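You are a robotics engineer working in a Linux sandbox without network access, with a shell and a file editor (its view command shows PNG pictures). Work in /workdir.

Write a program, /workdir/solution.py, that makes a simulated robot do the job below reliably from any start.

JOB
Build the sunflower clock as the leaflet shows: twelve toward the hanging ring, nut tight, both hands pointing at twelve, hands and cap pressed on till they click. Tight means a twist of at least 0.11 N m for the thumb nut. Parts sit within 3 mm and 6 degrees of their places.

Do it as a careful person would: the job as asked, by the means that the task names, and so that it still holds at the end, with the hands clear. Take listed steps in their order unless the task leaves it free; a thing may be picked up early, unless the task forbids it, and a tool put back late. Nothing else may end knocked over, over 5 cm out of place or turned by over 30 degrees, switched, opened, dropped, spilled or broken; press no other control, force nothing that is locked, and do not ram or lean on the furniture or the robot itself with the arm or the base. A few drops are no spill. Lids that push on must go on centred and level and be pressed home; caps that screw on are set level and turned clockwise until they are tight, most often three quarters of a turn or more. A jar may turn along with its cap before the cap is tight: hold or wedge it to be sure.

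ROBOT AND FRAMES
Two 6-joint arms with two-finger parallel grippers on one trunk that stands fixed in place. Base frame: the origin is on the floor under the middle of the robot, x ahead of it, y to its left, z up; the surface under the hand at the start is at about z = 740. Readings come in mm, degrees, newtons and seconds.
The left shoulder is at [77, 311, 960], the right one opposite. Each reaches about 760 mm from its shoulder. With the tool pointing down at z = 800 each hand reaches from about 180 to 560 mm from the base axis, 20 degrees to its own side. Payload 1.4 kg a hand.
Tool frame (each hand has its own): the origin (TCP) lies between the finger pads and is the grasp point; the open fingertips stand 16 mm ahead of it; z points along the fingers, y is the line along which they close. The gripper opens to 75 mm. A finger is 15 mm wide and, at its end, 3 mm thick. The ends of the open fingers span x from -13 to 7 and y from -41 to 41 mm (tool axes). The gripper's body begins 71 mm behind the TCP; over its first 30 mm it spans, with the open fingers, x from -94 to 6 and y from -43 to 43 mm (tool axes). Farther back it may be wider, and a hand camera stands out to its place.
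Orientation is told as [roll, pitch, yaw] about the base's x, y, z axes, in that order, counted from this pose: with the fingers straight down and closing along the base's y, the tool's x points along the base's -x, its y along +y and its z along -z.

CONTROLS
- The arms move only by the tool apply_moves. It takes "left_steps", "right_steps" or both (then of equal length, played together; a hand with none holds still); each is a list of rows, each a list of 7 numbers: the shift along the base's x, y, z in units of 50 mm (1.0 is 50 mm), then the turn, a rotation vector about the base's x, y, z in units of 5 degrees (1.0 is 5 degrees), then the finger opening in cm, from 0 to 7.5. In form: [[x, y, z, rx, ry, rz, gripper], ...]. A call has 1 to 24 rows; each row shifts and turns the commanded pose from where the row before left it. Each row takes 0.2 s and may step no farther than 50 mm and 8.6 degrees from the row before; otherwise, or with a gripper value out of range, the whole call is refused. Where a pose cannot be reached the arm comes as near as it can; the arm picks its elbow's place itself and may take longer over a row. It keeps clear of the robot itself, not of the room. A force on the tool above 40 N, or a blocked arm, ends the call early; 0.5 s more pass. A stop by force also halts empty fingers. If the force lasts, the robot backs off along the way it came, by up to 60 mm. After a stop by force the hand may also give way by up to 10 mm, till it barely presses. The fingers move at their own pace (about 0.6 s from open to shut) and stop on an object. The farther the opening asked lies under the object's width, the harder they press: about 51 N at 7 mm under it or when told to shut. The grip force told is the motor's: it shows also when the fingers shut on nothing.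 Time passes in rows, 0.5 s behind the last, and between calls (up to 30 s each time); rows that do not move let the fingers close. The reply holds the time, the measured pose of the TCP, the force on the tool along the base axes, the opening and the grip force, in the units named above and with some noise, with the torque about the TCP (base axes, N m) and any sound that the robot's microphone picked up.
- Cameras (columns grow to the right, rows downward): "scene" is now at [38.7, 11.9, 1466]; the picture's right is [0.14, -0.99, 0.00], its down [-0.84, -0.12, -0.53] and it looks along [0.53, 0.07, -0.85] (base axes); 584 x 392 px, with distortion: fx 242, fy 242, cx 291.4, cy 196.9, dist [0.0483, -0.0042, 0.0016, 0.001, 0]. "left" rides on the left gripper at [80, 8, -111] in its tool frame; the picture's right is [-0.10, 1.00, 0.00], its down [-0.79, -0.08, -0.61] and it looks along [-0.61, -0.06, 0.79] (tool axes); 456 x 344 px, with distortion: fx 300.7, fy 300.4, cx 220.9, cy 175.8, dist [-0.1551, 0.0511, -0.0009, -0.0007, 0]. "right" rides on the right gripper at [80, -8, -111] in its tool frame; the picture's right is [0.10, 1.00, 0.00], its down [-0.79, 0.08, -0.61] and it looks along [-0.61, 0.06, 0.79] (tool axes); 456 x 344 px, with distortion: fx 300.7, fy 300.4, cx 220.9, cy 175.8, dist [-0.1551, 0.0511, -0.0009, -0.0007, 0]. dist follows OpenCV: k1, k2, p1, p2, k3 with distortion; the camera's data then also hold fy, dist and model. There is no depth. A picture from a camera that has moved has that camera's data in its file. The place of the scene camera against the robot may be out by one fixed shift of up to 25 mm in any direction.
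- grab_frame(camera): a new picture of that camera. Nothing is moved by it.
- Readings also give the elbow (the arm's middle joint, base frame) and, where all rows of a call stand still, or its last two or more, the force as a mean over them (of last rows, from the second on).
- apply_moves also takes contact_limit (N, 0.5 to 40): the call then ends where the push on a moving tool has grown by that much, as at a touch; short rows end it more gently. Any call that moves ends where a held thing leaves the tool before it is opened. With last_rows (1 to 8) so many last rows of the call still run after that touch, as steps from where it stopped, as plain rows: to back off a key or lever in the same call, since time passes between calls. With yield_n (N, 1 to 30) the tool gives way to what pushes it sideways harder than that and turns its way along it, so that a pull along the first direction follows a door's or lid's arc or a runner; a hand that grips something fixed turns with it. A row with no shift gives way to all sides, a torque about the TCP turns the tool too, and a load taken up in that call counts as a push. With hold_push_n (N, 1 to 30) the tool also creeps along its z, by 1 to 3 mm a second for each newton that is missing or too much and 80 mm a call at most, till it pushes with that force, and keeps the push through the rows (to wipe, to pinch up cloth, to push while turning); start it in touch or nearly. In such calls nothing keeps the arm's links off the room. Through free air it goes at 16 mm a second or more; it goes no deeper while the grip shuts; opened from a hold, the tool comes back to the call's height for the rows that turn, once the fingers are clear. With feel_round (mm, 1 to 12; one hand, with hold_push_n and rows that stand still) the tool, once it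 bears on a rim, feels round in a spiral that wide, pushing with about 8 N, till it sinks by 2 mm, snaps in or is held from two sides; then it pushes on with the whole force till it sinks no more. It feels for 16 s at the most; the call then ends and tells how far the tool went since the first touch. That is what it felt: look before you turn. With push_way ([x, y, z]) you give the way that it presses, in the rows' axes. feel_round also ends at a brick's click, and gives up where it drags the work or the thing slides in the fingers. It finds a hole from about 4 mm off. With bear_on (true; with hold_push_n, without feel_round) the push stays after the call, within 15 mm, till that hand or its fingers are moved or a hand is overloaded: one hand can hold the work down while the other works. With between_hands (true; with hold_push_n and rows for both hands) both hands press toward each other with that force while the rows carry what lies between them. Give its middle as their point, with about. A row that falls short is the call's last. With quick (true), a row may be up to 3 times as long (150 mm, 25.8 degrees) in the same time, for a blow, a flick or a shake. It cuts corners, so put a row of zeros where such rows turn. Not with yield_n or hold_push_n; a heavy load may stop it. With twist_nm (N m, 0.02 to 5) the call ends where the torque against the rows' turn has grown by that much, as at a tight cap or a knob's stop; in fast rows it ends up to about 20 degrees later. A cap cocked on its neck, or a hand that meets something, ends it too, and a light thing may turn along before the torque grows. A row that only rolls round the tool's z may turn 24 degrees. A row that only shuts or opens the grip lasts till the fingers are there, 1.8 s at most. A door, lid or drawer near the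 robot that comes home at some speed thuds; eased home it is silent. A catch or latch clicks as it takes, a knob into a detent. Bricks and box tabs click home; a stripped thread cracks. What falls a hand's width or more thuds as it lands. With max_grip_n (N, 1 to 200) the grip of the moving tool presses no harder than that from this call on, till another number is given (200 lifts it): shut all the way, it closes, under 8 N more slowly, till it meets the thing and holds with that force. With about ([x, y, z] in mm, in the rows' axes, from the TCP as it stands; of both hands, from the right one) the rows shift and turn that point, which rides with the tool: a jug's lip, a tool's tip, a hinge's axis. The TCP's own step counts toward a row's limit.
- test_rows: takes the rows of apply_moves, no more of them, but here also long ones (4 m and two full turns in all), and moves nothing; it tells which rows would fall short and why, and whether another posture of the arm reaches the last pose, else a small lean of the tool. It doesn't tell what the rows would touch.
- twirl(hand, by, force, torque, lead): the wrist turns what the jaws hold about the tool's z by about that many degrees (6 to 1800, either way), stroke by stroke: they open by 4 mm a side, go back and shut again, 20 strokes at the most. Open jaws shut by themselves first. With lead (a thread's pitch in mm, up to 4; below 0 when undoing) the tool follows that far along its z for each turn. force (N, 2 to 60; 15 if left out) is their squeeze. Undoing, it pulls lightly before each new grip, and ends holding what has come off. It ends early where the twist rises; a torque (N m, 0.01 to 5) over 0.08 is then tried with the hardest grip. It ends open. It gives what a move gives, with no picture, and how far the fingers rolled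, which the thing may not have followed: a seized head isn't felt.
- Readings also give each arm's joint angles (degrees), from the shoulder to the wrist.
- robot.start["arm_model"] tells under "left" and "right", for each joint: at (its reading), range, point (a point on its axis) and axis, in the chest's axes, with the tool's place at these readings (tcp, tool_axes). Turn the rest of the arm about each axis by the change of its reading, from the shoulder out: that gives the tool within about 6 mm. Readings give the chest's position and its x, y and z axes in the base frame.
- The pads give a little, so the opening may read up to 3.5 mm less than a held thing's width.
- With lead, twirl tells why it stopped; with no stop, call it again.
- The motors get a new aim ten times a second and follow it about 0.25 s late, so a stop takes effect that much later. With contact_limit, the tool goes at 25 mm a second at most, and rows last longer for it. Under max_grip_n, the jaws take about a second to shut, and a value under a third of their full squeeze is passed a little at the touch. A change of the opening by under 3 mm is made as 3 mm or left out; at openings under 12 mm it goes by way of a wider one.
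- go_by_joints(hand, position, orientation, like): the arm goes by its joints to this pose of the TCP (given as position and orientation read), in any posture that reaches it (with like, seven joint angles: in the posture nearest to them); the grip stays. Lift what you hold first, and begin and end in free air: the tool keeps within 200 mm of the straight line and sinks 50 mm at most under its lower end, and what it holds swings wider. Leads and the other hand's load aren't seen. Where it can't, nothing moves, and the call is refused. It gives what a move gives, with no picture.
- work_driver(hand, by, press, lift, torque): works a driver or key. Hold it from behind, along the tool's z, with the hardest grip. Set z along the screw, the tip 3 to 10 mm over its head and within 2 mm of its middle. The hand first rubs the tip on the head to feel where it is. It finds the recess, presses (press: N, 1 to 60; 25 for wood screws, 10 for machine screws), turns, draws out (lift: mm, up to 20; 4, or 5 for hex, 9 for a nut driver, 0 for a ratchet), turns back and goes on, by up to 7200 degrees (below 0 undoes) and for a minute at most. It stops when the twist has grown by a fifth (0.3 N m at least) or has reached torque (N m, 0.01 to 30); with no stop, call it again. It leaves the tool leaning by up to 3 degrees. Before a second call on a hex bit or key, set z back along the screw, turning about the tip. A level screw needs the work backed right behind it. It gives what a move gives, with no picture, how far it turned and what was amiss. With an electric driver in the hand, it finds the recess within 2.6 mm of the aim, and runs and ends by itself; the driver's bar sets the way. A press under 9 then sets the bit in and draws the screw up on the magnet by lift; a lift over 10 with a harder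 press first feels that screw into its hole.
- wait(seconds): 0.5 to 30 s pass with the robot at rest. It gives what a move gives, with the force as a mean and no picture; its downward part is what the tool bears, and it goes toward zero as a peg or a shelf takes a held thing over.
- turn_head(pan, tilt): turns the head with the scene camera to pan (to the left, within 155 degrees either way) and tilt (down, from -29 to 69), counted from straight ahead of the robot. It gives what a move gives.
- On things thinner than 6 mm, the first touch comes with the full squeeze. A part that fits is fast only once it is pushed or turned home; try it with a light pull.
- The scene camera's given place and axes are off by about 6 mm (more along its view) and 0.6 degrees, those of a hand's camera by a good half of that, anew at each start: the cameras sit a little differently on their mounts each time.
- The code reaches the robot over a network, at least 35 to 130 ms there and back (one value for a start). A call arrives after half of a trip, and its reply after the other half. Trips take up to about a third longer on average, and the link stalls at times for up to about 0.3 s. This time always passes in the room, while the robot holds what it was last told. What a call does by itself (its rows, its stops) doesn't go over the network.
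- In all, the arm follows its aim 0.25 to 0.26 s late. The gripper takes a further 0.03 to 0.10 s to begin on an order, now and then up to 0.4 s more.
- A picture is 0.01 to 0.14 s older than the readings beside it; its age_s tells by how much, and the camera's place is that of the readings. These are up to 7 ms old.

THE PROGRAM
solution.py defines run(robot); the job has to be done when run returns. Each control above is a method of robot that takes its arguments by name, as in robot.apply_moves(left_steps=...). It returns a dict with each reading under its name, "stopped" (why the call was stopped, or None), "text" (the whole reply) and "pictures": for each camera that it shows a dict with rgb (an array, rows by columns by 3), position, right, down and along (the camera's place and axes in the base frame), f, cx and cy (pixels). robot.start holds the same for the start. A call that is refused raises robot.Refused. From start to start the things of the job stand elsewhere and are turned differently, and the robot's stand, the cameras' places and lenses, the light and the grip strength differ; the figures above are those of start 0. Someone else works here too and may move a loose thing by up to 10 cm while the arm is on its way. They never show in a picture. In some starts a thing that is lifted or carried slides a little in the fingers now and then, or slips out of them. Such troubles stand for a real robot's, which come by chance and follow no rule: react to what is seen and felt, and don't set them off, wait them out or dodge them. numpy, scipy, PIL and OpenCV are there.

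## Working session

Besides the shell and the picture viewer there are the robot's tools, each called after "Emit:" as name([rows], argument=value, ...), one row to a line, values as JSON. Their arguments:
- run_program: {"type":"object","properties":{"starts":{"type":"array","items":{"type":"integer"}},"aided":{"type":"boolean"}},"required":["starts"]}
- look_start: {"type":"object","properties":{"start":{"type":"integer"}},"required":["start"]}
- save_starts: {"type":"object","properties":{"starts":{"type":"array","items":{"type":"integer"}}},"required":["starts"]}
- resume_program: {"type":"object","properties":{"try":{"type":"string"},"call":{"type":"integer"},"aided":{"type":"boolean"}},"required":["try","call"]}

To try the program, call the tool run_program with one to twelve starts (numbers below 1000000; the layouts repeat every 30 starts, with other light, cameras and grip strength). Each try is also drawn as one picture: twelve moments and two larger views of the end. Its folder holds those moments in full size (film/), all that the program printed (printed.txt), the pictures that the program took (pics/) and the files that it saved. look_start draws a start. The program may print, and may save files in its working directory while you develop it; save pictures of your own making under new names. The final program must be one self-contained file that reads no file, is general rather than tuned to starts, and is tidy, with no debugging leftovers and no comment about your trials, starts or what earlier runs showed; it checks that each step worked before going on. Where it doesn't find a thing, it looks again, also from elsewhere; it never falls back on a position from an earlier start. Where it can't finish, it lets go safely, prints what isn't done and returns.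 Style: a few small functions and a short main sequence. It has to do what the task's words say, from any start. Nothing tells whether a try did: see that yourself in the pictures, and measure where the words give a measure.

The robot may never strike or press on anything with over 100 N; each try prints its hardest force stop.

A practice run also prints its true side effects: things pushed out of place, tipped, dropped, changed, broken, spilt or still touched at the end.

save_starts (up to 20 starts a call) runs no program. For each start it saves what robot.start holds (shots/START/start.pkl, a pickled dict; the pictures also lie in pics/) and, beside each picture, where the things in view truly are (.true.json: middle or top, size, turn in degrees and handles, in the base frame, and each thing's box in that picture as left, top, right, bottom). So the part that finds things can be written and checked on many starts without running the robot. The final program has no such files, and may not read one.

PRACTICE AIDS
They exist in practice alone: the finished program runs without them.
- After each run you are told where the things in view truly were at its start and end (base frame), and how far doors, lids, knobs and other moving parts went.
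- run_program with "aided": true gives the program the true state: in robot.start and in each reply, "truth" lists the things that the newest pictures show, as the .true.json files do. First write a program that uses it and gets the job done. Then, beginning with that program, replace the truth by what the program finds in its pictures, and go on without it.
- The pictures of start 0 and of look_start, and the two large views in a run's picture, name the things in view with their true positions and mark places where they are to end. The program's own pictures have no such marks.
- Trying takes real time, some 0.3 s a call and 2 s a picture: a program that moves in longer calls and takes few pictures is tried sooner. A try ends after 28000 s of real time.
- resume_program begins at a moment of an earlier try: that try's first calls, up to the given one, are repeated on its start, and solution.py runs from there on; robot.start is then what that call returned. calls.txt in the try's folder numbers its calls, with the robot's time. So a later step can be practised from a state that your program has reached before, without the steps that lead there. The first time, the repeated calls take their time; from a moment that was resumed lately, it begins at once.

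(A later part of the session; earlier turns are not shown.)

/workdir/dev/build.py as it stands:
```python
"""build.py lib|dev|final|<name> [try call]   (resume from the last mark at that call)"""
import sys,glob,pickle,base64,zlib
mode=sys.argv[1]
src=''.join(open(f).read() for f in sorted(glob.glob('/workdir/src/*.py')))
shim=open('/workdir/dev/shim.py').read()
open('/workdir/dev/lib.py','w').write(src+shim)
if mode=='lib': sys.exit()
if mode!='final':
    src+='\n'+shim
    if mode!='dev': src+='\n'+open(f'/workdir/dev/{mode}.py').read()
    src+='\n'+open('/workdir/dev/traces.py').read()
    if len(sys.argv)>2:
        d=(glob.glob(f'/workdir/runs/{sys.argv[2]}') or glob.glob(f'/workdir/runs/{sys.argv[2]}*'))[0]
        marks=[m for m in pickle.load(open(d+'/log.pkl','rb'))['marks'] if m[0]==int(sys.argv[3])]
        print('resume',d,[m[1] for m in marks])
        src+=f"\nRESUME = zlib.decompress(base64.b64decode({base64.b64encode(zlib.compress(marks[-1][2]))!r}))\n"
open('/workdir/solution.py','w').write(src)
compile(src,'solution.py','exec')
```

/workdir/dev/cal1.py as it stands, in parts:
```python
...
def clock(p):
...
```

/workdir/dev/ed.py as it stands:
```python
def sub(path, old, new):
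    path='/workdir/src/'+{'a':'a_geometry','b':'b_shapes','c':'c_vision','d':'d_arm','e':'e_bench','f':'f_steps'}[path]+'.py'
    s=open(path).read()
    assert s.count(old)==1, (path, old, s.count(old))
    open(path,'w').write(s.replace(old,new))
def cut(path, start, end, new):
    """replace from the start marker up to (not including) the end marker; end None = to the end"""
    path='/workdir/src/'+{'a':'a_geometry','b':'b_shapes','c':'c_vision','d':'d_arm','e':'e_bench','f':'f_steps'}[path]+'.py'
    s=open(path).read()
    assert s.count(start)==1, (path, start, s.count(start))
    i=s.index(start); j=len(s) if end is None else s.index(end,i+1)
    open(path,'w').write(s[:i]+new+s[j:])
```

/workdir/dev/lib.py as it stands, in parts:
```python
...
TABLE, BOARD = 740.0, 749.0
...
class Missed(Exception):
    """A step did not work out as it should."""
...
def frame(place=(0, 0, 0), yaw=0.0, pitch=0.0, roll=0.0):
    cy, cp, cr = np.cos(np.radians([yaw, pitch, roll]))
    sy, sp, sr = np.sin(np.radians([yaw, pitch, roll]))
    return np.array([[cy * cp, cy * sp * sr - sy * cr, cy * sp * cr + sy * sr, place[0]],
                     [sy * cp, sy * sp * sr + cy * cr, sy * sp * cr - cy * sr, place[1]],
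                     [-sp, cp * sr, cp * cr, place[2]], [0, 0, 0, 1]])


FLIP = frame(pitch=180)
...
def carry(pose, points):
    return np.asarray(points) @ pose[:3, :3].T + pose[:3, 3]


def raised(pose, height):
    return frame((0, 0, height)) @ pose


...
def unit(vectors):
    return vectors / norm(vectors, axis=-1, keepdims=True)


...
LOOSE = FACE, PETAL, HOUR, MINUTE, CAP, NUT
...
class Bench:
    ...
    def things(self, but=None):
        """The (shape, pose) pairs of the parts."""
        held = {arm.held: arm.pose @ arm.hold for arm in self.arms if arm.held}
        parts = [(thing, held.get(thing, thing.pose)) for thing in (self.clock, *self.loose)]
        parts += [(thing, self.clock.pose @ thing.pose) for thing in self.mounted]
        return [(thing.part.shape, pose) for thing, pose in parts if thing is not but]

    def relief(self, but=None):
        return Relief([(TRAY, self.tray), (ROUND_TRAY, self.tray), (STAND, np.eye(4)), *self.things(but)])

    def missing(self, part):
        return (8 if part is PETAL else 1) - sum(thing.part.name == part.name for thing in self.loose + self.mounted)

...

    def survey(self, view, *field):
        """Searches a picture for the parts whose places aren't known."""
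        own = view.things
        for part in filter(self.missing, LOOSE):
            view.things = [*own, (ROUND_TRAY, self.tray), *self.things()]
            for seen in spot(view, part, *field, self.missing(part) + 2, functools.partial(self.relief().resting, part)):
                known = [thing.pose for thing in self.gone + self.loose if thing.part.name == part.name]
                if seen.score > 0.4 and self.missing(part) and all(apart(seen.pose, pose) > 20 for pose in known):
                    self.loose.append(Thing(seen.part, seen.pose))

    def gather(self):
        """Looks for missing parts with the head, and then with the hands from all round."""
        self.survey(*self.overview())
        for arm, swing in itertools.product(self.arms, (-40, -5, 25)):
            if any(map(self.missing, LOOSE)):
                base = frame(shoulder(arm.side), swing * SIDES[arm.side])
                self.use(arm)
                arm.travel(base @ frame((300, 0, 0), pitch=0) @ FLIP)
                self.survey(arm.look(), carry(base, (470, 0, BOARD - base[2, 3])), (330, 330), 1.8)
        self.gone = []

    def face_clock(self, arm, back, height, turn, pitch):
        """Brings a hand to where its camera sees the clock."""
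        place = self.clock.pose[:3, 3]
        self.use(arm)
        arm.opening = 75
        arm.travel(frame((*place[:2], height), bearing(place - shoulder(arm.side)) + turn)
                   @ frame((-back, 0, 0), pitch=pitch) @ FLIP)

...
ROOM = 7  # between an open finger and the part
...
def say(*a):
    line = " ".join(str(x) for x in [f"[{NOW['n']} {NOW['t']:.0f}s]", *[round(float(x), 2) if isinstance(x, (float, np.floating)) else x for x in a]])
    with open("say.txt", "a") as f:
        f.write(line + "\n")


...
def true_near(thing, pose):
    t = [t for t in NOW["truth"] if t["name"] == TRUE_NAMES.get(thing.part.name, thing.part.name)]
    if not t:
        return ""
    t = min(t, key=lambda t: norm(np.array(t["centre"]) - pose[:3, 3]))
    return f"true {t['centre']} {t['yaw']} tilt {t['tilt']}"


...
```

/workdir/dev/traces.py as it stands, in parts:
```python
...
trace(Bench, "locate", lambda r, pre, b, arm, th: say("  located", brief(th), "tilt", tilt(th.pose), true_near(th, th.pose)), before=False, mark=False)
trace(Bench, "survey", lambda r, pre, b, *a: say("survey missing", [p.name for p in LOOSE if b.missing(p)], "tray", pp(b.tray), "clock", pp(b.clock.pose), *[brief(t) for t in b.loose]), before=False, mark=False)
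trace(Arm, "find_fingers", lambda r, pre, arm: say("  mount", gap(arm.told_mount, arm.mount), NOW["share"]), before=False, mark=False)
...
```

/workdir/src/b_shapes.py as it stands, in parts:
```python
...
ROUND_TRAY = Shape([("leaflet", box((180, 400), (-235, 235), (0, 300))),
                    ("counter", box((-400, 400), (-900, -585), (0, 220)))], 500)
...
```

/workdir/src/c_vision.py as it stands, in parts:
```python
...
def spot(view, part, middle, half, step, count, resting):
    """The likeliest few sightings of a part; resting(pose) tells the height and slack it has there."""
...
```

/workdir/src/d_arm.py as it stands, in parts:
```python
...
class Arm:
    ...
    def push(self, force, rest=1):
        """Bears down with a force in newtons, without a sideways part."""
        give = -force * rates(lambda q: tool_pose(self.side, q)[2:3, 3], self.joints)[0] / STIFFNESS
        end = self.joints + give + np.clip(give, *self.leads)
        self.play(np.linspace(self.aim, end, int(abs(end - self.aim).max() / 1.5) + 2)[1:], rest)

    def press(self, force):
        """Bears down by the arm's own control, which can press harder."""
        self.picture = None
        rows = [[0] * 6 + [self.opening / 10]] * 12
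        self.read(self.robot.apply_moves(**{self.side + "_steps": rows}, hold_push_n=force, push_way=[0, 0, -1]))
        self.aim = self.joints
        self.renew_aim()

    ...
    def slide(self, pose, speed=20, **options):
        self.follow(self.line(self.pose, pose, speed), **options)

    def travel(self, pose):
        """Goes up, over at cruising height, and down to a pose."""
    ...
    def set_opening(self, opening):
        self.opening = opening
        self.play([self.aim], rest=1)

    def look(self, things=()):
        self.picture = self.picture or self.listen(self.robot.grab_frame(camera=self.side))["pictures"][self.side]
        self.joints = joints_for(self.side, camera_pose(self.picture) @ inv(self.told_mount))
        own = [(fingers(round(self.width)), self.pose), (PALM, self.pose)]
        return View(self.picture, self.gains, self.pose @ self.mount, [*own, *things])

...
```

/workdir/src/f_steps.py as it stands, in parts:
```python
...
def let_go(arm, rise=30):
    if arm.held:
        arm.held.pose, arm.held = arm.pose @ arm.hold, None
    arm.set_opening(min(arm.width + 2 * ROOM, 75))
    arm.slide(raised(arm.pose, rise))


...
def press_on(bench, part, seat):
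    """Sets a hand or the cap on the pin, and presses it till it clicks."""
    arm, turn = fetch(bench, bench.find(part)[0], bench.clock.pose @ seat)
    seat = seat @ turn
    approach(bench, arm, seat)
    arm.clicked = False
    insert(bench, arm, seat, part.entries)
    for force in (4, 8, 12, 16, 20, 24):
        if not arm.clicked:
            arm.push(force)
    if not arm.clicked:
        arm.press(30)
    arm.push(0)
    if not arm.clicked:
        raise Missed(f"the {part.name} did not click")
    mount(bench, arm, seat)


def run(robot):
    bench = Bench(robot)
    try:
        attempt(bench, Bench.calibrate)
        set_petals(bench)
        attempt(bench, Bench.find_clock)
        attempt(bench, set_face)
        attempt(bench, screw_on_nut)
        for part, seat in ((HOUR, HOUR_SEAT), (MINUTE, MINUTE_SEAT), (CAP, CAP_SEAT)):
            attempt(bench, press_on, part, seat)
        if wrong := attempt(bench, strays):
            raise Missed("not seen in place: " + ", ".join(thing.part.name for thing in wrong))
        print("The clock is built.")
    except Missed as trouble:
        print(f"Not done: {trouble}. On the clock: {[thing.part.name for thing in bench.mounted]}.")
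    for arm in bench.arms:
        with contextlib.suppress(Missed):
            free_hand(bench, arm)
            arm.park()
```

```bash
cd /workdir/dev; python3 - <<'EOF'
from ed import *
sub('e','''    def survey(self, view, *field):
        """Searches a picture for the parts whose places aren't known."""
        own = view.things
        for part in filter(self.missing, LOOSE):
            view.things = [*own, (ROUND_TRAY, self.tray), *self.things()]
            for seen in spot(view, part, *field, self.missing(part) + 2, functools.partial(self.relief().resting, part)):
''','''    def survey(self, view, *field, on_top=False):
        """Searches a picture for the parts whose places aren't known, between the other things or on top of them."""
        own = [*view.things, (ROUND_TRAY, self.tray)]
        for part in filter(self.missing, LOOSE):
            view.things = own + [thing for thing in self.things() if not on_top or thing[0] is part.shape]
            resting = functools.partial(self.relief().resting, part)
            for seen in spot(view, part, *field, self.missing(part) + 2, resting):
''')
sub('e','''        """Looks for missing parts with the head, and then with the hands from all round."""''','''        """Looks for missing parts with the head, then with the hands from all round, and last on the clock."""''')
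sub('e','''                arm.travel(base @ frame((300, 0, 0), pitch=0) @ FLIP)
                self.survey(arm.look(), carry(base, (470, 0, BOARD - base[2, 3])), (330, 330), 1.8)
''','''                arm.travel(base @ frame((300, 0, 0)) @ FLIP)
                self.survey(arm.look(), carry(base, (470, 0, BOARD - base[2, 3])), (330, 330), 1.8)
        for arm in self.arms:
            if any(map(self.missing, LOOSE)):
                self.face_clock(arm, 70, 930, 0, -5)
                self.survey(arm.look(), carry(self.clock.pose, (0, 0, 10)), (160, 160), 1.5, on_top=True)
''')
sub('f','''    for force in (4, 8, 12, 16, 20, 24):
        if not arm.clicked:
            arm.push(force)
    if not arm.clicked:
        arm.press(30)
    arm.push(0)
''','''    with contextlib.suppress(Missed):
        for force in (4, 8, 12, 16, 20, 24):
            if not arm.clicked:
                arm.push(force)
        if not arm.clicked:
            arm.press(30)
        arm.push(0)
''')
sub('f','''    arm.set_opening(min(arm.width + 2 * ROOM, 75))''','''    arm.set_opening(min(arm.width + 2 * ROOM, 75))''')
EOF
sed -i 's/lambda r, pre, b, \*a: say("survey missing"/lambda r, pre, b, *a, **k: say("survey missing"/' traces.py
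cat > e14.py <<'EOF'

# practice only: let some parts fall over the clock, to try the search for them
_over = over
DROPS = {}


def over(bench, arm, seat, height):
    pose = _over(bench, arm, seat, height)
    part = arm.held.part
    if not DROPS:
        rng = DROPS["rng"] = np.random.default_rng(int(abs(bench.tray[0, 3] * 1000)))
        DROPS.update({"petal": int(rng.integers(2, 8)), "face": 1 if rng.random() < 0.3 else 0})
        DROPS.update({k: int(rng.random() < 0.6) for k in ("thumb nut", "hour hand", "minute hand", "cap")})
        say("DROPS", DROPS)
    if height >= part.entries[0][0] + 22:
        DROPS[part.name] -= 1
        if DROPS[part.name] == 0:
            start = arm.pose
            way = (start - pose)[:3, 3] * (1, 1, 0)
            back = DROPS["rng"].choice([0, 20, 45, 70])
            arm.travel(frame(unit(way) * back + (0, 0, 15 * (back > 0))) @ pose)
            arm.set_opening(75)
            arm.slide(raised(arm.pose, 20))
            arm.set_opening(0)
            arm.look()
            say("DROPPED", part.name, back, true_near(arm.held, arm.pose @ arm.hold))
            raise Missed("it fell")
    return pose
EOF
python3 build.py e14; python3 mock.py 0 2>&1 | tail -5
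```

```text
0 3 *r10|clo l16|r10>292o|r10 r10>248i|l16 l16>338o|l11 l10>23o|l10>68o|D l10 l10>112i|D l10>158i|l40 l10>202i|fac r24|thu l10|hou r16|min r16|cap l10 0
```

Emit:
run_program(starts=[120,122,123,126,127,129,130,131,134,135,138,139], aided=true)

```text
start 120: the program ran to its end; ended at 1692 s after 1361 calls; force stops 0; side effects: none; picture: runs/040_start120/film.png
truly, at the start (base frame, mm): clock back middle [546.0, 107.0, 794.0], turned -90.0 degrees; wooden petal middle [350.0, 313.0, 751.0], turned 137.0 degrees; wooden petal middle [330.0, 401.0, 750.0], turned 1.0 degrees; wooden petal middle [565.0, 330.0, 754.0], turned 90.0 degrees; wooden petal middle [640.0, 330.0, 754.0], turned 90.0 degrees; wooden petal middle [447.0, -310.0, 754.0], turned -60.0 degrees; wooden petal middle [409.0, -93.0, 754.0], turned 107.0 degrees; wooden petal middle [561.0, 504.0, 754.0], turned -82.0 degrees; wooden petal middle [688.0, 460.0, 754.0], turned -3.0 degrees; seed face middle [608.0, -134.0, 758.0], turned -90.0 degrees; thumb nut middle [485.0, 437.0, 753.0], turned -90.0 degrees; hour hand middle [438.0, -228.0, 753.0], turned -90.0 degrees; end cap middle [434.0, 357.0, 755.0], turned 126.0 degrees; sunflower clock parts board middle [534.0, 107.0, 744.0], turned -90.0 degrees
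truly, at the end (base frame, mm): clock back middle [438.0, 44.0, 794.0], turned -88.0 degrees; wooden petal middle [504.0, 79.0, 778.0], turned 24.0 degrees; wooden petal middle [505.0, 13.0, 778.0], turned -21.0 degrees; wooden petal middle [456.0, 123.0, 778.0], turned 69.0 degrees; wooden petal middle [346.0, 74.0, 778.0], turned 159.0 degrees; wooden petal middle [461.0, -34.0, 778.0], turned -65.0 degrees; wooden petal middle [396.0, -36.0, 778.0], turned -111.0 degrees; wooden petal middle [391.0, 122.0, 778.0], turned 114.0 degrees; wooden petal middle [349.0, 9.0, 778.0], turned -156.0 degrees; seed face middle [426.0, 44.0, 792.0], turned -91.0 degrees; thumb nut middle [426.0, 44.0, 805.0], turned -123.0 degrees; hour hand middle [441.0, 44.0, 817.0], turned -89.0 degrees; minute hand middle [480.0, -21.0, 788.0], turned -82.0 degrees; coffee bean beaker middle [340.0, -650.0, 920.0], turned 90.0 degrees; sponge middle [485.0, -555.0, 896.0]
Missed: it fell.
Missed: the petal does not sit right.
Missed: the thumb nut is not where it was.
Missed: it fell.
Missed: it fell.
Missed: the minute hand is not where it was.
Missed: the minute hand is not where it was.
Missed: the minute hand is out of reach.
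Missed: the minute hand is not where it was.
Missed: the minute hand is not where it was.
Missed: the minute hand is not where it was.
Missed: the minute hand is not where it was.
Not done: gave up after 8 tries. On the clock: ['petal', 'petal', 'petal', 'petal', 'petal', 'petal', 'petal', 'petal', 'face', 'thumb nut', 'hour hand'].
calls 1361 sim 1691.6 real 2902 cpu 163

start 122: the program ran to its end; ended at 1915 s after 1462 calls; force stops 0; side effects: none; picture: runs/040_start122/film.png
truly, at the start (base frame, mm): clock back middle [559.0, 107.0, 794.0], turned -91.0 degrees; wooden petal middle [367.0, 426.0, 752.0], turned -49.0 degrees; wooden petal middle [505.0, 332.0, 754.0], turned 89.0 degrees; wooden petal middle [597.0, 336.0, 754.0], turned -72.0 degrees; wooden petal middle [733.0, 398.0, 751.0], turned -93.0 degrees; wooden petal middle [334.0, -51.0, 745.0], turned 99.0 degrees; wooden petal middle [460.0, -321.0, 751.0], turned 4.0 degrees; wooden petal middle [588.0, 501.0, 754.0], turned -88.0 degrees; wooden petal middle [657.0, 455.0, 754.0], turned 89.0 degrees; seed face middle [689.0, -211.0, 758.0], turned -176.0 degrees; thumb nut middle [492.0, 444.0, 753.0], turned 19.0 degrees; hour hand middle [447.0, -226.0, 753.0], turned -91.0 degrees; end cap middle [419.0, 317.0, 755.0], turned 58.0 degrees; sunflower clock parts board middle [547.0, 108.0, 744.0], turned -91.0 degrees
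truly, at the end (base frame, mm): clock back middle [453.0, 47.0, 794.0], turned -87.0 degrees; wooden petal middle [521.0, 17.0, 778.0], turned -20.0 degrees; wooden petal middle [517.0, 82.0, 778.0], turned 25.0 degrees; wooden petal middle [471.0, 125.0, 778.0], turned 68.0 degrees; wooden petal middle [364.0, 10.0, 778.0], turned -155.0 degrees; wooden petal middle [477.0, -30.0, 778.0], turned -64.0 degrees; wooden petal middle [412.0, -34.0, 778.0], turned -110.0 degrees; wooden petal middle [405.0, 123.0, 778.0], turned 115.0 degrees; wooden petal middle [361.0, 76.0, 778.0], turned 160.0 degrees; seed face middle [441.0, 47.0, 792.0], turned -87.0 degrees; thumb nut middle [441.0, 46.0, 805.0], turned -57.0 degrees; hour hand middle [456.0, -5.0, 793.0], turned 94.0 degrees; minute hand middle [567.0, -253.0, 753.0], turned -91.0 degrees; end cap middle [419.0, 317.0, 755.0], turned 58.0 degrees; coffee bean beaker middle [340.0, -650.0, 920.0], turned 90.0 degrees; sponge middle [485.0, -555.0, 896.0]
Missed: it fell.
Missed: it fell.
Missed: the hour hand is out of reach.
Missed: the hour hand is out of reach.
Missed: the hour hand is out of reach.
Missed: the hour hand is out of reach.
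Missed: the hour hand is out of reach.
Missed: the hour hand is out of reach.
Missed: the hour hand is out of reach.
Not done: gave up after 8 tries. On the clock: ['petal', 'petal', 'petal', 'petal', 'petal', 'petal', 'petal', 'petal', 'face', 'thumb nut'].
calls 1462 sim 1914.9 real 2948 cpu 177

start 123: the program ran to its end; ended at 2209 s after 1820 calls; force stops 0; side effects: none; picture: runs/040_start123/film.png
truly, at the start (base frame, mm): clock back middle [567.0, 105.0, 794.0], turned -90.0 degrees; wooden petal middle [293.0, 266.0, 745.0], turned -101.0 degrees; wooden petal middle [446.0, 322.0, 754.0], turned 146.0 degrees; wooden petal middle [585.0, 329.0, 754.0], turned 90.0 degrees; wooden petal middle [687.0, 330.0, 754.0], turned 99.0 degrees; wooden petal middle [232.0, -40.0, 745.0], turned 49.0 degrees; wooden petal middle [510.0, -119.0, 754.0], turned -90.0 degrees; wooden petal middle [531.0, 465.0, 754.0], turned 91.0 degrees; wooden petal middle [678.0, 507.0, 754.0], turned 39.0 degrees; seed face middle [627.0, -144.0, 758.0], turned -2.0 degrees; thumb nut middle [477.0, 511.0, 753.0], turned 90.0 degrees; hour hand middle [461.0, -230.0, 753.0], turned -90.0 degrees; end cap middle [349.0, 417.0, 746.0], turned 106.0 degrees; sunflower clock parts board middle [555.0, 105.0, 744.0], turned -90.0 degrees
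truly, at the end (base frame, mm): clock back middle [457.0, 46.0, 794.0], turned -88.0 degrees; wooden petal middle [555.0, 3.0, 771.0], turned -17.0 degrees; wooden petal middle [521.0, 81.0, 778.0], turned 25.0 degrees; wooden petal middle [410.0, 122.0, 778.0], turned 114.0 degrees; wooden petal middle [366.0, 74.0, 778.0], turned 160.0 degrees; wooden petal middle [492.0, -74.0, 769.0], turned -67.0 degrees; wooden petal middle [415.0, -33.0, 778.0], turned -111.0 degrees; wooden petal middle [475.0, 124.0, 778.0], turned 68.0 degrees; wooden petal middle [368.0, 10.0, 778.0], turned -155.0 degrees; seed face middle [445.0, 46.0, 792.0], turned -87.0 degrees; thumb nut middle [444.0, 45.0, 805.0], turned -11.0 degrees; hour hand middle [341.0, -102.0, 745.0], turned 142.0 degrees; minute hand middle [581.0, -255.0, 753.0], turned -90.0 degrees; end cap middle [349.0, 417.0, 746.0], turned 106.0 degrees; coffee bean beaker middle [340.0, -650.0, 920.0], turned 90.0 degrees; sponge middle [485.0, -555.0, 896.0]
Missed: it fell.
Missed: it fell.
Missed: the face does not sit right.
Missed: it fell.
Missed: it fell.
Missed: the hour hand is out of reach.
Missed: the hour hand is out of reach.
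Missed: the hour hand did not click.
Missed: the hour hand did not click.
Missed: the hour hand did not click.
Missed: the hour hand did not click.
Missed: the hour hand did not click.
Not done: gave up after 8 tries. On the clock: ['petal', 'petal', 'petal', 'petal', 'petal', 'petal', 'petal', 'petal', 'face', 'thumb nut'].
calls 1820 sim 2209.4 real 3531 cpu 165

start 126: the program ran to its end; ended at 1934 s after 1377 calls; force stops 0; side effects: none; picture: runs/040_start126/film.png
truly, at the start (base frame, mm): clock back middle [567.0, 5.0, 794.0], turned -90.0 degrees; wooden petal middle [365.0, 227.0, 750.0], turned -102.0 degrees; wooden petal middle [429.0, 394.0, 754.0], turned -179.0 degrees; wooden petal middle [585.0, 229.0, 754.0], turned 90.0 degrees; wooden petal middle [712.0, 305.0, 754.0], turned -162.0 degrees; wooden petal middle [354.0, -154.0, 750.0], turned -34.0 degrees; wooden petal middle [510.0, -219.0, 754.0], turned -90.0 degrees; wooden petal middle [589.0, 330.0, 754.0], turned -171.0 degrees; wooden petal middle [674.0, 436.0, 752.0], turned -61.0 degrees; seed face middle [630.0, -235.0, 758.0], turned -90.0 degrees; thumb nut middle [505.0, 335.0, 753.0], turned -90.0 degrees; hour hand middle [461.0, -330.0, 753.0], turned -90.0 degrees; minute hand middle [581.0, -355.0, 753.0], turned -90.0 degrees; end cap middle [269.0, 184.0, 746.0], turned 35.0 degrees; sunflower clock parts board middle [555.0, 5.0, 744.0], turned -90.0 degrees
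truly, at the end (base frame, mm): clock back middle [459.0, 49.0, 794.0], turned -89.0 degrees; wooden petal middle [525.0, 17.0, 778.0], turned -22.0 degrees; wooden petal middle [523.0, 83.0, 778.0], turned 25.0 degrees; wooden petal middle [477.0, 127.0, 778.0], turned 69.0 degrees; wooden petal middle [369.0, 14.0, 778.0], turned -155.0 degrees; wooden petal middle [478.0, -29.0, 778.0], turned -69.0 degrees; wooden petal middle [415.0, -29.0, 778.0], turned -112.0 degrees; wooden petal middle [413.0, 127.0, 778.0], turned 112.0 degrees; wooden petal middle [369.0, 79.0, 778.0], turned 158.0 degrees; seed face middle [446.0, 49.0, 792.0], turned -88.0 degrees; thumb nut middle [447.0, 49.0, 805.0], turned -162.0 degrees; hour hand middle [463.0, 9.0, 793.0], turned -89.0 degrees; minute hand middle [581.0, -355.0, 753.0], turned -90.0 degrees; end cap middle [251.0, 156.0, 746.0], turned 31.0 degrees; sponge middle [485.0, -655.0, 896.0]
Missed: it fell.
Missed: the left arm was stopped (stopped in row 22 (left hand): the held thing left the tool; the commanded pose is now the measured one).
Missed: the petal is not where it was.
Missed: it fell.
Missed: the hour hand is out of reach.
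Missed: the hour hand is out of reach.
Missed: the hour hand is out of reach.
Missed: the hour hand is out of reach.
Missed: the hour hand is out of reach.
Missed: the hour hand is out of reach.
Missed: the hour hand is out of reach.
Not done: gave up after 8 tries. On the clock: ['petal', 'petal', 'petal', 'petal', 'petal', 'petal', 'petal', 'petal', 'face', 'thumb nut'].
calls 1377 sim 1934.0 real 2847 cpu 175

start 127: the program ran to its end; ended at 2474 s after 2166 calls; force stops 0; side effects: none; picture: runs/040_start127/film.png
truly, at the start (base frame, mm): clock back middle [567.0, 105.0, 794.0], turned -90.0 degrees; wooden petal middle [368.0, 286.0, 750.0], turned 102.0 degrees; wooden petal middle [372.0, 478.0, 752.0], turned -173.0 degrees; wooden petal middle [585.0, 329.0, 754.0], turned 90.0 degrees; wooden petal middle [668.0, 342.0, 754.0], turned 64.0 degrees; wooden petal middle [356.0, 1.0, 751.0], turned -167.0 degrees; wooden petal middle [510.0, -119.0, 754.0], turned -90.0 degrees; wooden petal middle [538.0, 486.0, 754.0], turned 179.0 degrees; wooden petal middle [705.0, 488.0, 754.0], turned -114.0 degrees; seed face middle [630.0, -135.0, 758.0], turned -90.0 degrees; thumb nut middle [505.0, 435.0, 753.0], turned -90.0 degrees; hour hand middle [461.0, -230.0, 753.0], turned -90.0 degrees; minute hand middle [581.0, -255.0, 753.0], turned -90.0 degrees; end cap middle [297.0, 337.0, 746.0], turned 97.0 degrees; sunflower clock parts board middle [555.0, 105.0, 744.0], turned -90.0 degrees
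truly, at the end (base frame, mm): clock back middle [456.0, 47.0, 794.0], turned -88.0 degrees; wooden petal middle [522.0, 16.0, 778.0], turned -21.0 degrees; wooden petal middle [519.0, 82.0, 778.0], turned 26.0 degrees; wooden petal middle [410.0, 123.0, 778.0], turned 112.0 degrees; wooden petal middle [365.0, 76.0, 778.0], turned 159.0 degrees; wooden petal middle [477.0, -31.0, 778.0], turned -67.0 degrees; wooden petal middle [415.0, -33.0, 778.0], turned -110.0 degrees; wooden petal middle [472.0, 125.0, 778.0], turned 72.0 degrees; wooden petal middle [367.0, 10.0, 778.0], turned -155.0 degrees; seed face middle [443.0, 46.0, 792.0], turned -87.0 degrees; thumb nut middle [444.0, 46.0, 805.0], turned -169.0 degrees; hour hand middle [459.0, 47.0, 817.0], turned -88.0 degrees; minute hand middle [231.0, -100.0, 742.0], turned -6.0 degrees; end cap middle [297.0, 337.0, 746.0], turned 97.0 degrees; coffee bean beaker middle [340.0, -650.0, 920.0], turned 90.0 degrees; sponge middle [485.0, -555.0, 896.0]
Missed: it fell.
Missed: it fell.
Missed: it fell.
Missed: the minute hand did not click.
Missed: the minute hand did not click.
Missed: the minute hand did not click.
Missed: the minute hand did not click.
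Missed: the minute hand did not click.
Missed: the minute hand did not go in.
Missed: the minute hand did not click.
Not done: gave up after 8 tries. On the clock: ['petal', 'petal', 'petal', 'petal', 'petal', 'petal', 'petal', 'petal', 'face', 'thumb nut', 'hour hand'].
calls 2166 sim 2474.3 real 4349 cpu 216

start 129: the program ran to its end; ended at 3376 s after 2277 calls; force stops 1, the hardest at 40 N; side effects: none; picture: runs/040_start129/film.png
truly, at the start (base frame, mm): clock back middle [567.0, 105.0, 794.0], turned -90.0 degrees; wooden petal middle [420.0, 345.0, 754.0], turned 95.0 degrees; wooden petal middle [510.0, 329.0, 754.0], turned 90.0 degrees; wooden petal middle [585.0, 329.0, 754.0], turned 90.0 degrees; wooden petal middle [660.0, 329.0, 754.0], turned 90.0 degrees; wooden petal middle [353.0, 23.0, 750.0], turned 132.0 degrees; wooden petal middle [449.0, -129.0, 754.0], turned -130.0 degrees; wooden petal middle [578.0, 533.0, 753.0], turned -61.0 degrees; wooden petal middle [694.0, 476.0, 754.0], turned 153.0 degrees; seed face middle [630.0, -135.0, 758.0], turned -90.0 degrees; thumb nut middle [495.0, 459.0, 753.0], turned 72.0 degrees; hour hand middle [461.0, -230.0, 753.0], turned -90.0 degrees; end cap middle [318.0, 311.0, 746.0], turned 141.0 degrees; sunflower clock parts board middle [555.0, 105.0, 744.0], turned -90.0 degrees
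truly, at the end (base frame, mm): clock back middle [453.0, 50.0, 794.0], turned -87.0 degrees; wooden petal middle [521.0, 21.0, 778.0], turned -19.0 degrees; wooden petal middle [517.0, 86.0, 778.0], turned 25.0 degrees; wooden petal middle [468.0, 130.0, 778.0], turned 71.0 degrees; wooden petal middle [361.0, 78.0, 778.0], turned 160.0 degrees; wooden petal middle [476.0, -28.0, 778.0], turned -65.0 degrees; wooden petal middle [412.0, -31.0, 778.0], turned -110.0 degrees; wooden petal middle [405.0, 126.0, 778.0], turned 115.0 degrees; wooden petal middle [364.0, 13.0, 778.0], turned -154.0 degrees; seed face middle [440.0, 50.0, 792.0], turned -87.0 degrees; thumb nut middle [441.0, 49.0, 805.0], turned -10.0 degrees; minute hand middle [466.0, 51.0, 828.0], turned -87.0 degrees; end cap middle [298.0, -42.0, 747.0], turned 151.0 degrees; coffee bean beaker middle [340.0, -650.0, 920.0], turned 90.0 degrees; sponge middle [485.0, -555.0, 896.0]
Missed: the petal was not caught.
Missed: the petal is not where it was.
Missed: it fell.
Missed: it fell.
Missed: the hour hand is out of reach.
Missed: the hour hand is out of reach.
Missed: the hour hand is out of reach.
Missed: the hour hand is out of reach.
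Missed: the hour hand is out of reach.
Missed: it fell.
Missed: the minute hand is not where it was.
Missed: the minute hand is not where it was.
Missed: the right arm was stopped (stopped in row 1 (right hand): the force on the tool passed its limit at 40 N (the readings are from after the stop); the commanded pose is now the measured one).
Missed: it fell.
Missed: the cap is out of reach.
Missed: the cap is out of reach.
Missed: the cap is out of reach.
Missed: the cap is out of reach.
Missed: the cap is out of reach.
Missed: the cap is out of reach.
Missed: no grip on the cap was found.
Not done: gave up after 8 tries. On the clock: ['petal', 'petal', 'petal', 'petal', 'petal', 'petal', 'petal', 'petal', 'face', 'thumb nut', 'hour hand', 'minute hand'].
calls 2277 sim 3376.4 real 4331 cpu 358

start 130: the program ran to its end; ended at 2003 s after 1803 calls; force stops 0; side effects: none; picture: runs/040_start130/film.png
truly, at the start (base frame, mm): clock back middle [567.0, 105.0, 794.0], turned -90.0 degrees; wooden petal middle [360.0, 269.0, 750.0], turned 138.0 degrees; wooden petal middle [359.0, 469.0, 750.0], turned -131.0 degrees; wooden petal middle [585.0, 329.0, 754.0], turned 90.0 degrees; wooden petal middle [660.0, 329.0, 754.0], turned 90.0 degrees; wooden petal middle [358.0, -126.0, 751.0], turned 22.0 degrees; wooden petal middle [425.0, -323.0, 753.0], turned 93.0 degrees; wooden petal middle [571.0, 484.0, 754.0], turned 92.0 degrees; wooden petal middle [671.0, 465.0, 754.0], turned 152.0 degrees; seed face middle [605.0, -144.0, 758.0], turned -25.0 degrees; thumb nut middle [503.0, 517.0, 753.0], turned -36.0 degrees; hour hand middle [461.0, -230.0, 753.0], turned -90.0 degrees; minute hand middle [581.0, -255.0, 753.0],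 turned -90.0 degrees; end cap middle [457.0, 356.0, 755.0], turned 133.0 degrees; sponge middle [485.0, -555.0, 896.0]
truly, at the end (base frame, mm): clock back middle [456.0, 48.0, 794.0], turned -88.0 degrees; wooden petal middle [523.0, 19.0, 778.0], turned -20.0 degrees; wooden petal middle [519.0, 84.0, 778.0], turned 26.0 degrees; wooden petal middle [473.0, 127.0, 778.0], turned 70.0 degrees; wooden petal middle [365.0, 76.0, 778.0], turned 161.0 degrees; wooden petal middle [478.0, -29.0, 778.0], turned -66.0 degrees; wooden petal middle [416.0, -32.0, 778.0], turned -109.0 degrees; wooden petal middle [408.0, 125.0, 778.0], turned 115.0 degrees; wooden petal middle [369.0, 11.0, 778.0], turned -153.0 degrees; seed face middle [444.0, 48.0, 792.0], turned -88.0 degrees; thumb nut middle [444.0, 47.0, 805.0], turned 169.0 degrees; hour hand middle [460.0, 48.0, 817.0], turned -88.0 degrees; minute hand middle [473.0, 26.0, 791.0], turned 125.0 degrees; end cap middle [457.0, 356.0, 755.0], turned 133.0 degrees; coffee bean beaker middle [340.0, -650.0, 920.0], turned 90.0 degrees; sponge middle [485.0, -555.0, 896.0]
Missed: it fell.
Missed: it fell.
Missed: the minute hand did not go in.
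Missed: the minute hand did not go in.
Missed: the fingers did not get down beside the minute hand.
Missed: the minute hand is out of reach.
Missed: the minute hand is not where it was.
Missed: the minute hand is out of reach.
Missed: the minute hand is not where it was.
Not done: gave up after 8 tries. On the clock: ['petal', 'petal', 'petal', 'petal', 'petal', 'petal', 'petal', 'petal', 'face', 'thumb nut', 'hour hand'].
calls 1803 sim 2003.2 real 3645 cpu 211

start 131: the program ran to its end; ended at 1696 s after 1487 calls; force stops 0; side effects: none; picture: runs/040_start131/film.png
truly, at the start (base frame, mm): clock back middle [561.0, 50.0, 794.0], turned -90.0 degrees; wooden petal middle [339.0, 215.0, 750.0], turned -2.0 degrees; wooden petal middle [314.0, 312.0, 745.0], turned 54.0 degrees; wooden petal middle [577.0, 275.0, 754.0], turned 90.0 degrees; wooden petal middle [652.0, 275.0, 754.0], turned 90.0 degrees; wooden petal middle [308.0, -56.0, 745.0], turned -42.0 degrees; wooden petal middle [505.0, -174.0, 754.0], turned -90.0 degrees; wooden petal middle [583.0, 432.0, 754.0], turned 96.0 degrees; wooden petal middle [689.0, 400.0, 754.0], turned 81.0 degrees; seed face middle [625.0, -189.0, 758.0], turned -90.0 degrees; thumb nut middle [473.0, 364.0, 753.0], turned -140.0 degrees; hour hand middle [457.0, -285.0, 753.0], turned -90.0 degrees; minute hand middle [577.0, -309.0, 753.0], turned -90.0 degrees; end cap middle [409.0, 356.0, 755.0], turned 112.0 degrees; sunflower clock parts board middle [548.0, 50.0, 744.0], turned -90.0 degrees; sponge middle [485.0, -605.0, 896.0]
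truly, at the end (base frame, mm): clock back middle [454.0, 48.0, 794.0], turned -88.0 degrees; wooden petal middle [518.0, 83.0, 778.0], turned 25.0 degrees; wooden petal middle [520.0, 19.0, 778.0], turned -20.0 degrees; wooden petal middle [472.0, 127.0, 778.0], turned 69.0 degrees; wooden petal middle [364.0, 77.0, 778.0], turned 159.0 degrees; wooden petal middle [476.0, -30.0, 778.0], turned -66.0 degrees; wooden petal middle [412.0, -31.0, 778.0], turned -111.0 degrees; wooden petal middle [408.0, 124.0, 778.0], turned 114.0 degrees; wooden petal middle [365.0, 12.0, 778.0], turned -156.0 degrees; seed face middle [442.0, 47.0, 792.0], turned -85.0 degrees; thumb nut middle [442.0, 47.0, 805.0], turned 128.0 degrees; hour hand middle [461.0, 18.0, 793.0], turned 121.0 degrees; minute hand middle [577.0, -310.0, 753.0], turned -90.0 degrees; end cap middle [409.0, 356.0, 755.0], turned 112.0 degrees; coffee bean beaker middle [340.0, -700.0, 920.0], turned 90.0 degrees; sponge middle [485.0, -605.0, 896.0]
Missed: the petal is not where it was.
Missed: it fell.
Missed: it fell.
Missed: the hour hand did not click.
Missed: the hour hand did not click.
Missed: the hour hand did not click.
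Missed: the hour hand did not click.
Missed: the hour hand did not click.
Missed: the hour hand did not click.
Missed: the hour hand did not click.
Not done: gave up after 8 tries. On the clock: ['petal', 'petal', 'petal', 'petal', 'petal', 'petal', 'petal', 'petal', 'face', 'thumb nut'].
calls 1487 sim 1695.9 real 3247 cpu 133

start 134: the program ran to its end; ended at 2323 s after 2146 calls; force stops 0; side effects: none; picture: runs/040_start134/film.png
truly, at the start (base frame, mm): clock back middle [558.0, 167.0, 794.0], turned -90.0 degrees; wooden petal middle [482.0, 413.0, 754.0], turned 80.0 degrees; wooden petal middle [305.0, 455.0, 745.0], turned -73.0 degrees; wooden petal middle [575.0, 391.0, 754.0], turned 90.0 degrees; wooden petal middle [711.0, 429.0, 754.0], turned 0.0 degrees; wooden petal middle [350.0, 30.0, 751.0], turned 144.0 degrees; wooden petal middle [501.0, -57.0, 754.0], turned -90.0 degrees; wooden petal middle [624.0, 568.0, 754.0], turned 87.0 degrees; wooden petal middle [715.0, 545.0, 754.0], turned 141.0 degrees; seed face middle [621.0, -73.0, 758.0], turned -90.0 degrees; thumb nut middle [488.0, 581.0, 753.0], turned 149.0 degrees; hour hand middle [451.0, -168.0, 753.0], turned -90.0 degrees; minute hand middle [571.0, -193.0, 753.0], turned -90.0 degrees; end cap middle [416.0, 547.0, 755.0], turned 160.0 degrees; coffee bean beaker middle [340.0, -600.0, 920.0], turned 90.0 degrees; sponge middle [485.0, -505.0, 896.0]
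truly, at the end (base frame, mm): clock back middle [461.0, 53.0, 794.0], turned -84.0 degrees; wooden petal middle [529.0, 27.0, 778.0], turned -17.0 degrees; wooden petal middle [375.0, 11.0, 778.0], turned -150.0 degrees; wooden petal middle [522.0, 92.0, 778.0], turned 29.0 degrees; wooden petal middle [408.0, 127.0, 778.0], turned 119.0 degrees; wooden petal middle [425.0, -30.0, 778.0], turned -107.0 degrees; wooden petal middle [489.0, -23.0, 778.0], turned -63.0 degrees; wooden petal middle [472.0, 133.0, 778.0], turned 75.0 degrees; wooden petal middle [367.0, 76.0, 778.0], turned 164.0 degrees; seed face middle [450.0, 52.0, 792.0], turned -84.0 degrees; thumb nut middle [449.0, 52.0, 805.0], turned 39.0 degrees; hour hand middle [464.0, 53.0, 817.0], turned -84.0 degrees; minute hand middle [461.0, 36.0, 807.0], turned 149.0 degrees; end cap middle [416.0, 546.0, 755.0], turned 160.0 degrees; coffee bean beaker middle [340.0, -600.0, 920.0], turned 90.0 degrees; sponge middle [485.0, -505.0, 896.0]
Missed: the petal does not sit right.
Missed: it fell.
Missed: the petal is not where it was.
Missed: the petal is not in the hand.
Missed: it fell.
Missed: it fell.
Missed: the minute hand is not where it was.
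Missed: the minute hand is out of reach.
Missed: the minute hand is not where it was.
Missed: the minute hand is out of reach.
Missed: the minute hand did not go in.
Missed: the minute hand did not click.
Missed: the minute hand did not click.
Not done: gave up after 8 tries. On the clock: ['petal', 'petal', 'petal', 'petal', 'petal', 'petal', 'petal', 'petal', 'face', 'thumb nut', 'hour hand'].
calls 2146 sim 2322.6 real 4137 cpu 219

start 135: the program ran to its end; ended at 2184 s after 1506 calls; force stops 0; side effects: none; picture: runs/040_start135/film.png
truly, at the start (base frame, mm): clock back middle [567.0, 105.0, 794.0], turned -90.0 degrees; wooden petal middle [436.0, 302.0, 754.0], turned 110.0 degrees; wooden petal middle [510.0, 329.0, 754.0], turned 90.0 degrees; wooden petal middle [585.0, 329.0, 754.0], turned 90.0 degrees; wooden petal middle [660.0, 329.0, 754.0], turned 90.0 degrees; wooden petal middle [340.0, -38.0, 750.0], turned -7.0 degrees; wooden petal middle [474.0, -316.0, 754.0], turned 109.0 degrees; wooden petal middle [525.0, 526.0, 754.0], turned -140.0 degrees; wooden petal middle [684.0, 473.0, 754.0], turned 75.0 degrees; seed face middle [598.0, -136.0, 758.0], turned 39.0 degrees; thumb nut middle [505.0, 435.0, 753.0], turned -90.0 degrees; hour hand middle [461.0, -230.0, 753.0], turned -90.0 degrees; minute hand middle [581.0, -255.0, 753.0], turned -90.0 degrees; end cap middle [343.0, 379.0, 746.0], turned -142.0 degrees; sponge middle [485.0, -555.0, 896.0]; sunflower clock parts board middle [555.0, 105.0, 744.0], turned -90.0 degrees
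truly, at the end (base frame, mm): clock back middle [464.0, 47.0, 794.0], turned -90.0 degrees; wooden petal middle [529.0, 17.0, 778.0], turned -21.0 degrees; wooden petal middle [529.0, 81.0, 778.0], turned 25.0 degrees; wooden petal middle [419.0, 126.0, 778.0], turned 112.0 degrees; wooden petal middle [374.0, 79.0, 778.0], turned 157.0 degrees; wooden petal middle [484.0, -31.0, 778.0], turned -68.0 degrees; wooden petal middle [418.0, -33.0, 778.0], turned -113.0 degrees; wooden petal middle [483.0, 126.0, 778.0], turned 69.0 degrees; wooden petal middle [374.0, 14.0, 778.0], turned -157.0 degrees; seed face middle [452.0, 47.0, 792.0], turned -90.0 degrees; thumb nut middle [451.0, 47.0, 805.0], turned 166.0 degrees; hour hand middle [467.0, 47.0, 817.0], turned -89.0 degrees; minute hand middle [480.0, 23.0, 791.0], turned 103.0 degrees; end cap middle [343.0, 379.0, 746.0], turned -142.0 degrees; coffee bean beaker middle [340.0, -650.0, 920.0], turned 90.0 degrees; sponge middle [485.0, -555.0, 896.0]
Missed: the petal is not where it was.
Missed: it fell.
Missed: it fell.
Missed: the minute hand is out of reach.
Missed: the minute hand is out of reach.
Missed: the minute hand is out of reach.
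Missed: the minute hand is out of reach.
Missed: the minute hand is out of reach.
Missed: the minute hand is out of reach.
Missed: the minute hand is out of reach.
Not done: gave up after 8 tries. On the clock: ['petal', 'petal', 'petal', 'petal', 'petal', 'petal', 'petal', 'petal', 'face', 'thumb nut', 'hour hand'].
calls 1506 sim 2183.5 real 3244 cpu 239

start 138: the program ran to its end; ended at 1821 s after 1533 calls; force stops 0; side effects: none; picture: runs/040_start138/film.png
truly, at the start (base frame, mm): clock back middle [563.0, 109.0, 794.0], turned -90.0 degrees; wooden petal middle [379.0, 368.0, 754.0], turned 151.0 degrees; wooden petal middle [504.0, 333.0, 754.0], turned 90.0 degrees; wooden petal middle [579.0, 333.0, 754.0], turned 90.0 degrees; wooden petal middle [654.0, 333.0, 754.0], turned 90.0 degrees; wooden petal middle [355.0, -36.0, 751.0], turned 152.0 degrees; wooden petal middle [506.0, -115.0, 754.0], turned -90.0 degrees; wooden petal middle [579.0, 458.0, 754.0], turned 90.0 degrees; wooden petal middle [675.0, 510.0, 754.0], turned 163.0 degrees; seed face middle [626.0, -131.0, 758.0], turned -90.0 degrees; thumb nut middle [500.0, 421.0, 753.0], turned -162.0 degrees; hour hand middle [457.0, -226.0, 753.0], turned -90.0 degrees; minute hand middle [577.0, -251.0, 753.0], turned -90.0 degrees; end cap middle [404.0, 480.0, 755.0], turned 142.0 degrees; coffee bean beaker middle [340.0, -650.0, 920.0], turned 90.0 degrees; sponge middle [485.0, -555.0, 896.0]
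truly, at the end (base frame, mm): clock back middle [454.0, 41.0, 794.0], turned -103.0 degrees; wooden petal middle [511.0, -5.0, 778.0], turned -35.0 degrees; wooden petal middle [525.0, 59.0, 778.0], turned 11.0 degrees; wooden petal middle [489.0, 113.0, 778.0], turned 57.0 degrees; wooden petal middle [373.0, 93.0, 778.0], turned 145.0 degrees; wooden petal middle [454.0, -39.0, 778.0], turned -82.0 degrees; wooden petal middle [392.0, -25.0, 778.0], turned -126.0 degrees; wooden petal middle [428.0, 128.0, 778.0], turned 99.0 degrees; wooden petal middle [360.0, 30.0, 778.0], turned -171.0 degrees; seed face middle [441.0, 44.0, 792.0], turned -102.0 degrees; thumb nut middle [442.0, 44.0, 805.0], turned 87.0 degrees; hour hand middle [455.0, 251.0, 753.0], turned 84.0 degrees; minute hand middle [578.0, -251.0, 753.0], turned -90.0 degrees; end cap middle [404.0, 480.0, 755.0], turned 142.0 degrees; coffee bean beaker middle [340.0, -650.0, 920.0], turned 90.0 degrees; sponge middle [485.0, -555.0, 896.0]
Missed: it fell.
Missed: the nut is not down on the face.
Missed: the hour hand is not where it was.
Missed: it fell.
Missed: the hour hand is out of reach.
Missed: the hour hand did not click.
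Missed: the hour hand did not click.
Missed: the hour hand did not click.
Missed: the hour hand did not click.
Missed: the hour hand did not click.
Not done: gave up after 8 tries. On the clock: ['petal', 'petal', 'petal', 'petal', 'petal', 'petal', 'petal', 'petal', 'face', 'thumb nut'].
calls 1533 sim 1820.6 real 3246 cpu 133

start 139: the program ran to its end; ended at 1829 s after 1476 calls; force stops 1, the hardest at 40 N; side effects: none; picture: runs/040_start139/film.png
truly, at the start (base frame, mm): clock back middle [555.0, 57.0, 794.0], turned -91.0 degrees; wooden petal middle [467.0, 292.0, 754.0], turned 142.0 degrees; wooden petal middle [336.0, 262.0, 750.0], turned -154.0 degrees; wooden petal middle [577.0, 280.0, 754.0], turned 89.0 degrees; wooden petal middle [727.0, 468.0, 752.0], turned -75.0 degrees; wooden petal middle [348.0, -171.0, 750.0], turned 74.0 degrees; wooden petal middle [493.0, -166.0, 754.0], turned -91.0 degrees; wooden petal middle [639.0, 475.0, 754.0], turned -93.0 degrees; wooden petal middle [669.0, 331.0, 754.0], turned 133.0 degrees; seed face middle [613.0, -184.0, 758.0], turned -91.0 degrees; thumb nut middle [505.0, 445.0, 753.0], turned -16.0 degrees; hour hand middle [441.0, -276.0, 753.0], turned -91.0 degrees; minute hand middle [561.0, -303.0, 753.0], turned -91.0 degrees; end cap middle [399.0, 428.0, 755.0], turned -29.0 degrees; sunflower clock parts board middle [542.0, 57.0, 744.0], turned -91.0 degrees
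truly, at the end (base frame, mm): clock back middle [446.0, 46.0, 794.0], turned -89.0 degrees; wooden petal middle [512.0, 80.0, 778.0], turned 24.0 degrees; wooden petal middle [514.0, 15.0, 778.0], turned -20.0 degrees; wooden petal middle [465.0, 125.0, 778.0], turned 69.0 degrees; wooden petal middle [356.0, 11.0, 778.0], turned -156.0 degrees; wooden petal middle [470.0, -36.0, 778.0], turned -66.0 degrees; wooden petal middle [404.0, -33.0, 778.0], turned -111.0 degrees; wooden petal middle [355.0, 76.0, 778.0], turned 159.0 degrees; wooden petal middle [400.0, 123.0, 778.0], turned 113.0 degrees; seed face middle [434.0, 46.0, 792.0], turned -86.0 degrees; thumb nut middle [434.0, 45.0, 805.0], turned -99.0 degrees; hour hand middle [478.0, 241.0, 753.0], turned 82.0 degrees; minute hand middle [562.0, -304.0, 753.0], turned -91.0 degrees; end cap middle [399.0, 428.0, 755.0], turned -29.0 degrees; coffee bean beaker middle [340.0, -700.0, 920.0], turned 90.0 degrees; sponge middle [485.0, -605.0, 896.0]
Missed: it fell.
Missed: the petal is not where it was.
Missed: it fell.
Missed: the right arm was stopped (stopped in row 8 (right hand): the held thing left the tool; the commanded pose is now the measured one).
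Missed: the face does not sit right.
Missed: the nut is not down on the face.
Missed: it fell.
Missed: the fingers did not get down beside the hour hand.
Missed: the fingers did not get down beside the hour hand.
Missed: the fingers did not get down beside the hour hand.
Missed: the hour hand is out of reach.
Missed: the fingers did not get down beside the hour hand.
Missed: the hour hand did not click.
Missed: the hour hand did not click.
Not done: gave up after 8 tries. On the clock: ['petal', 'petal', 'petal', 'petal', 'petal', 'petal', 'petal', 'petal', 'face', 'thumb nut'].
calls 1476 sim 1829.2 real 3145 cpu 129
```

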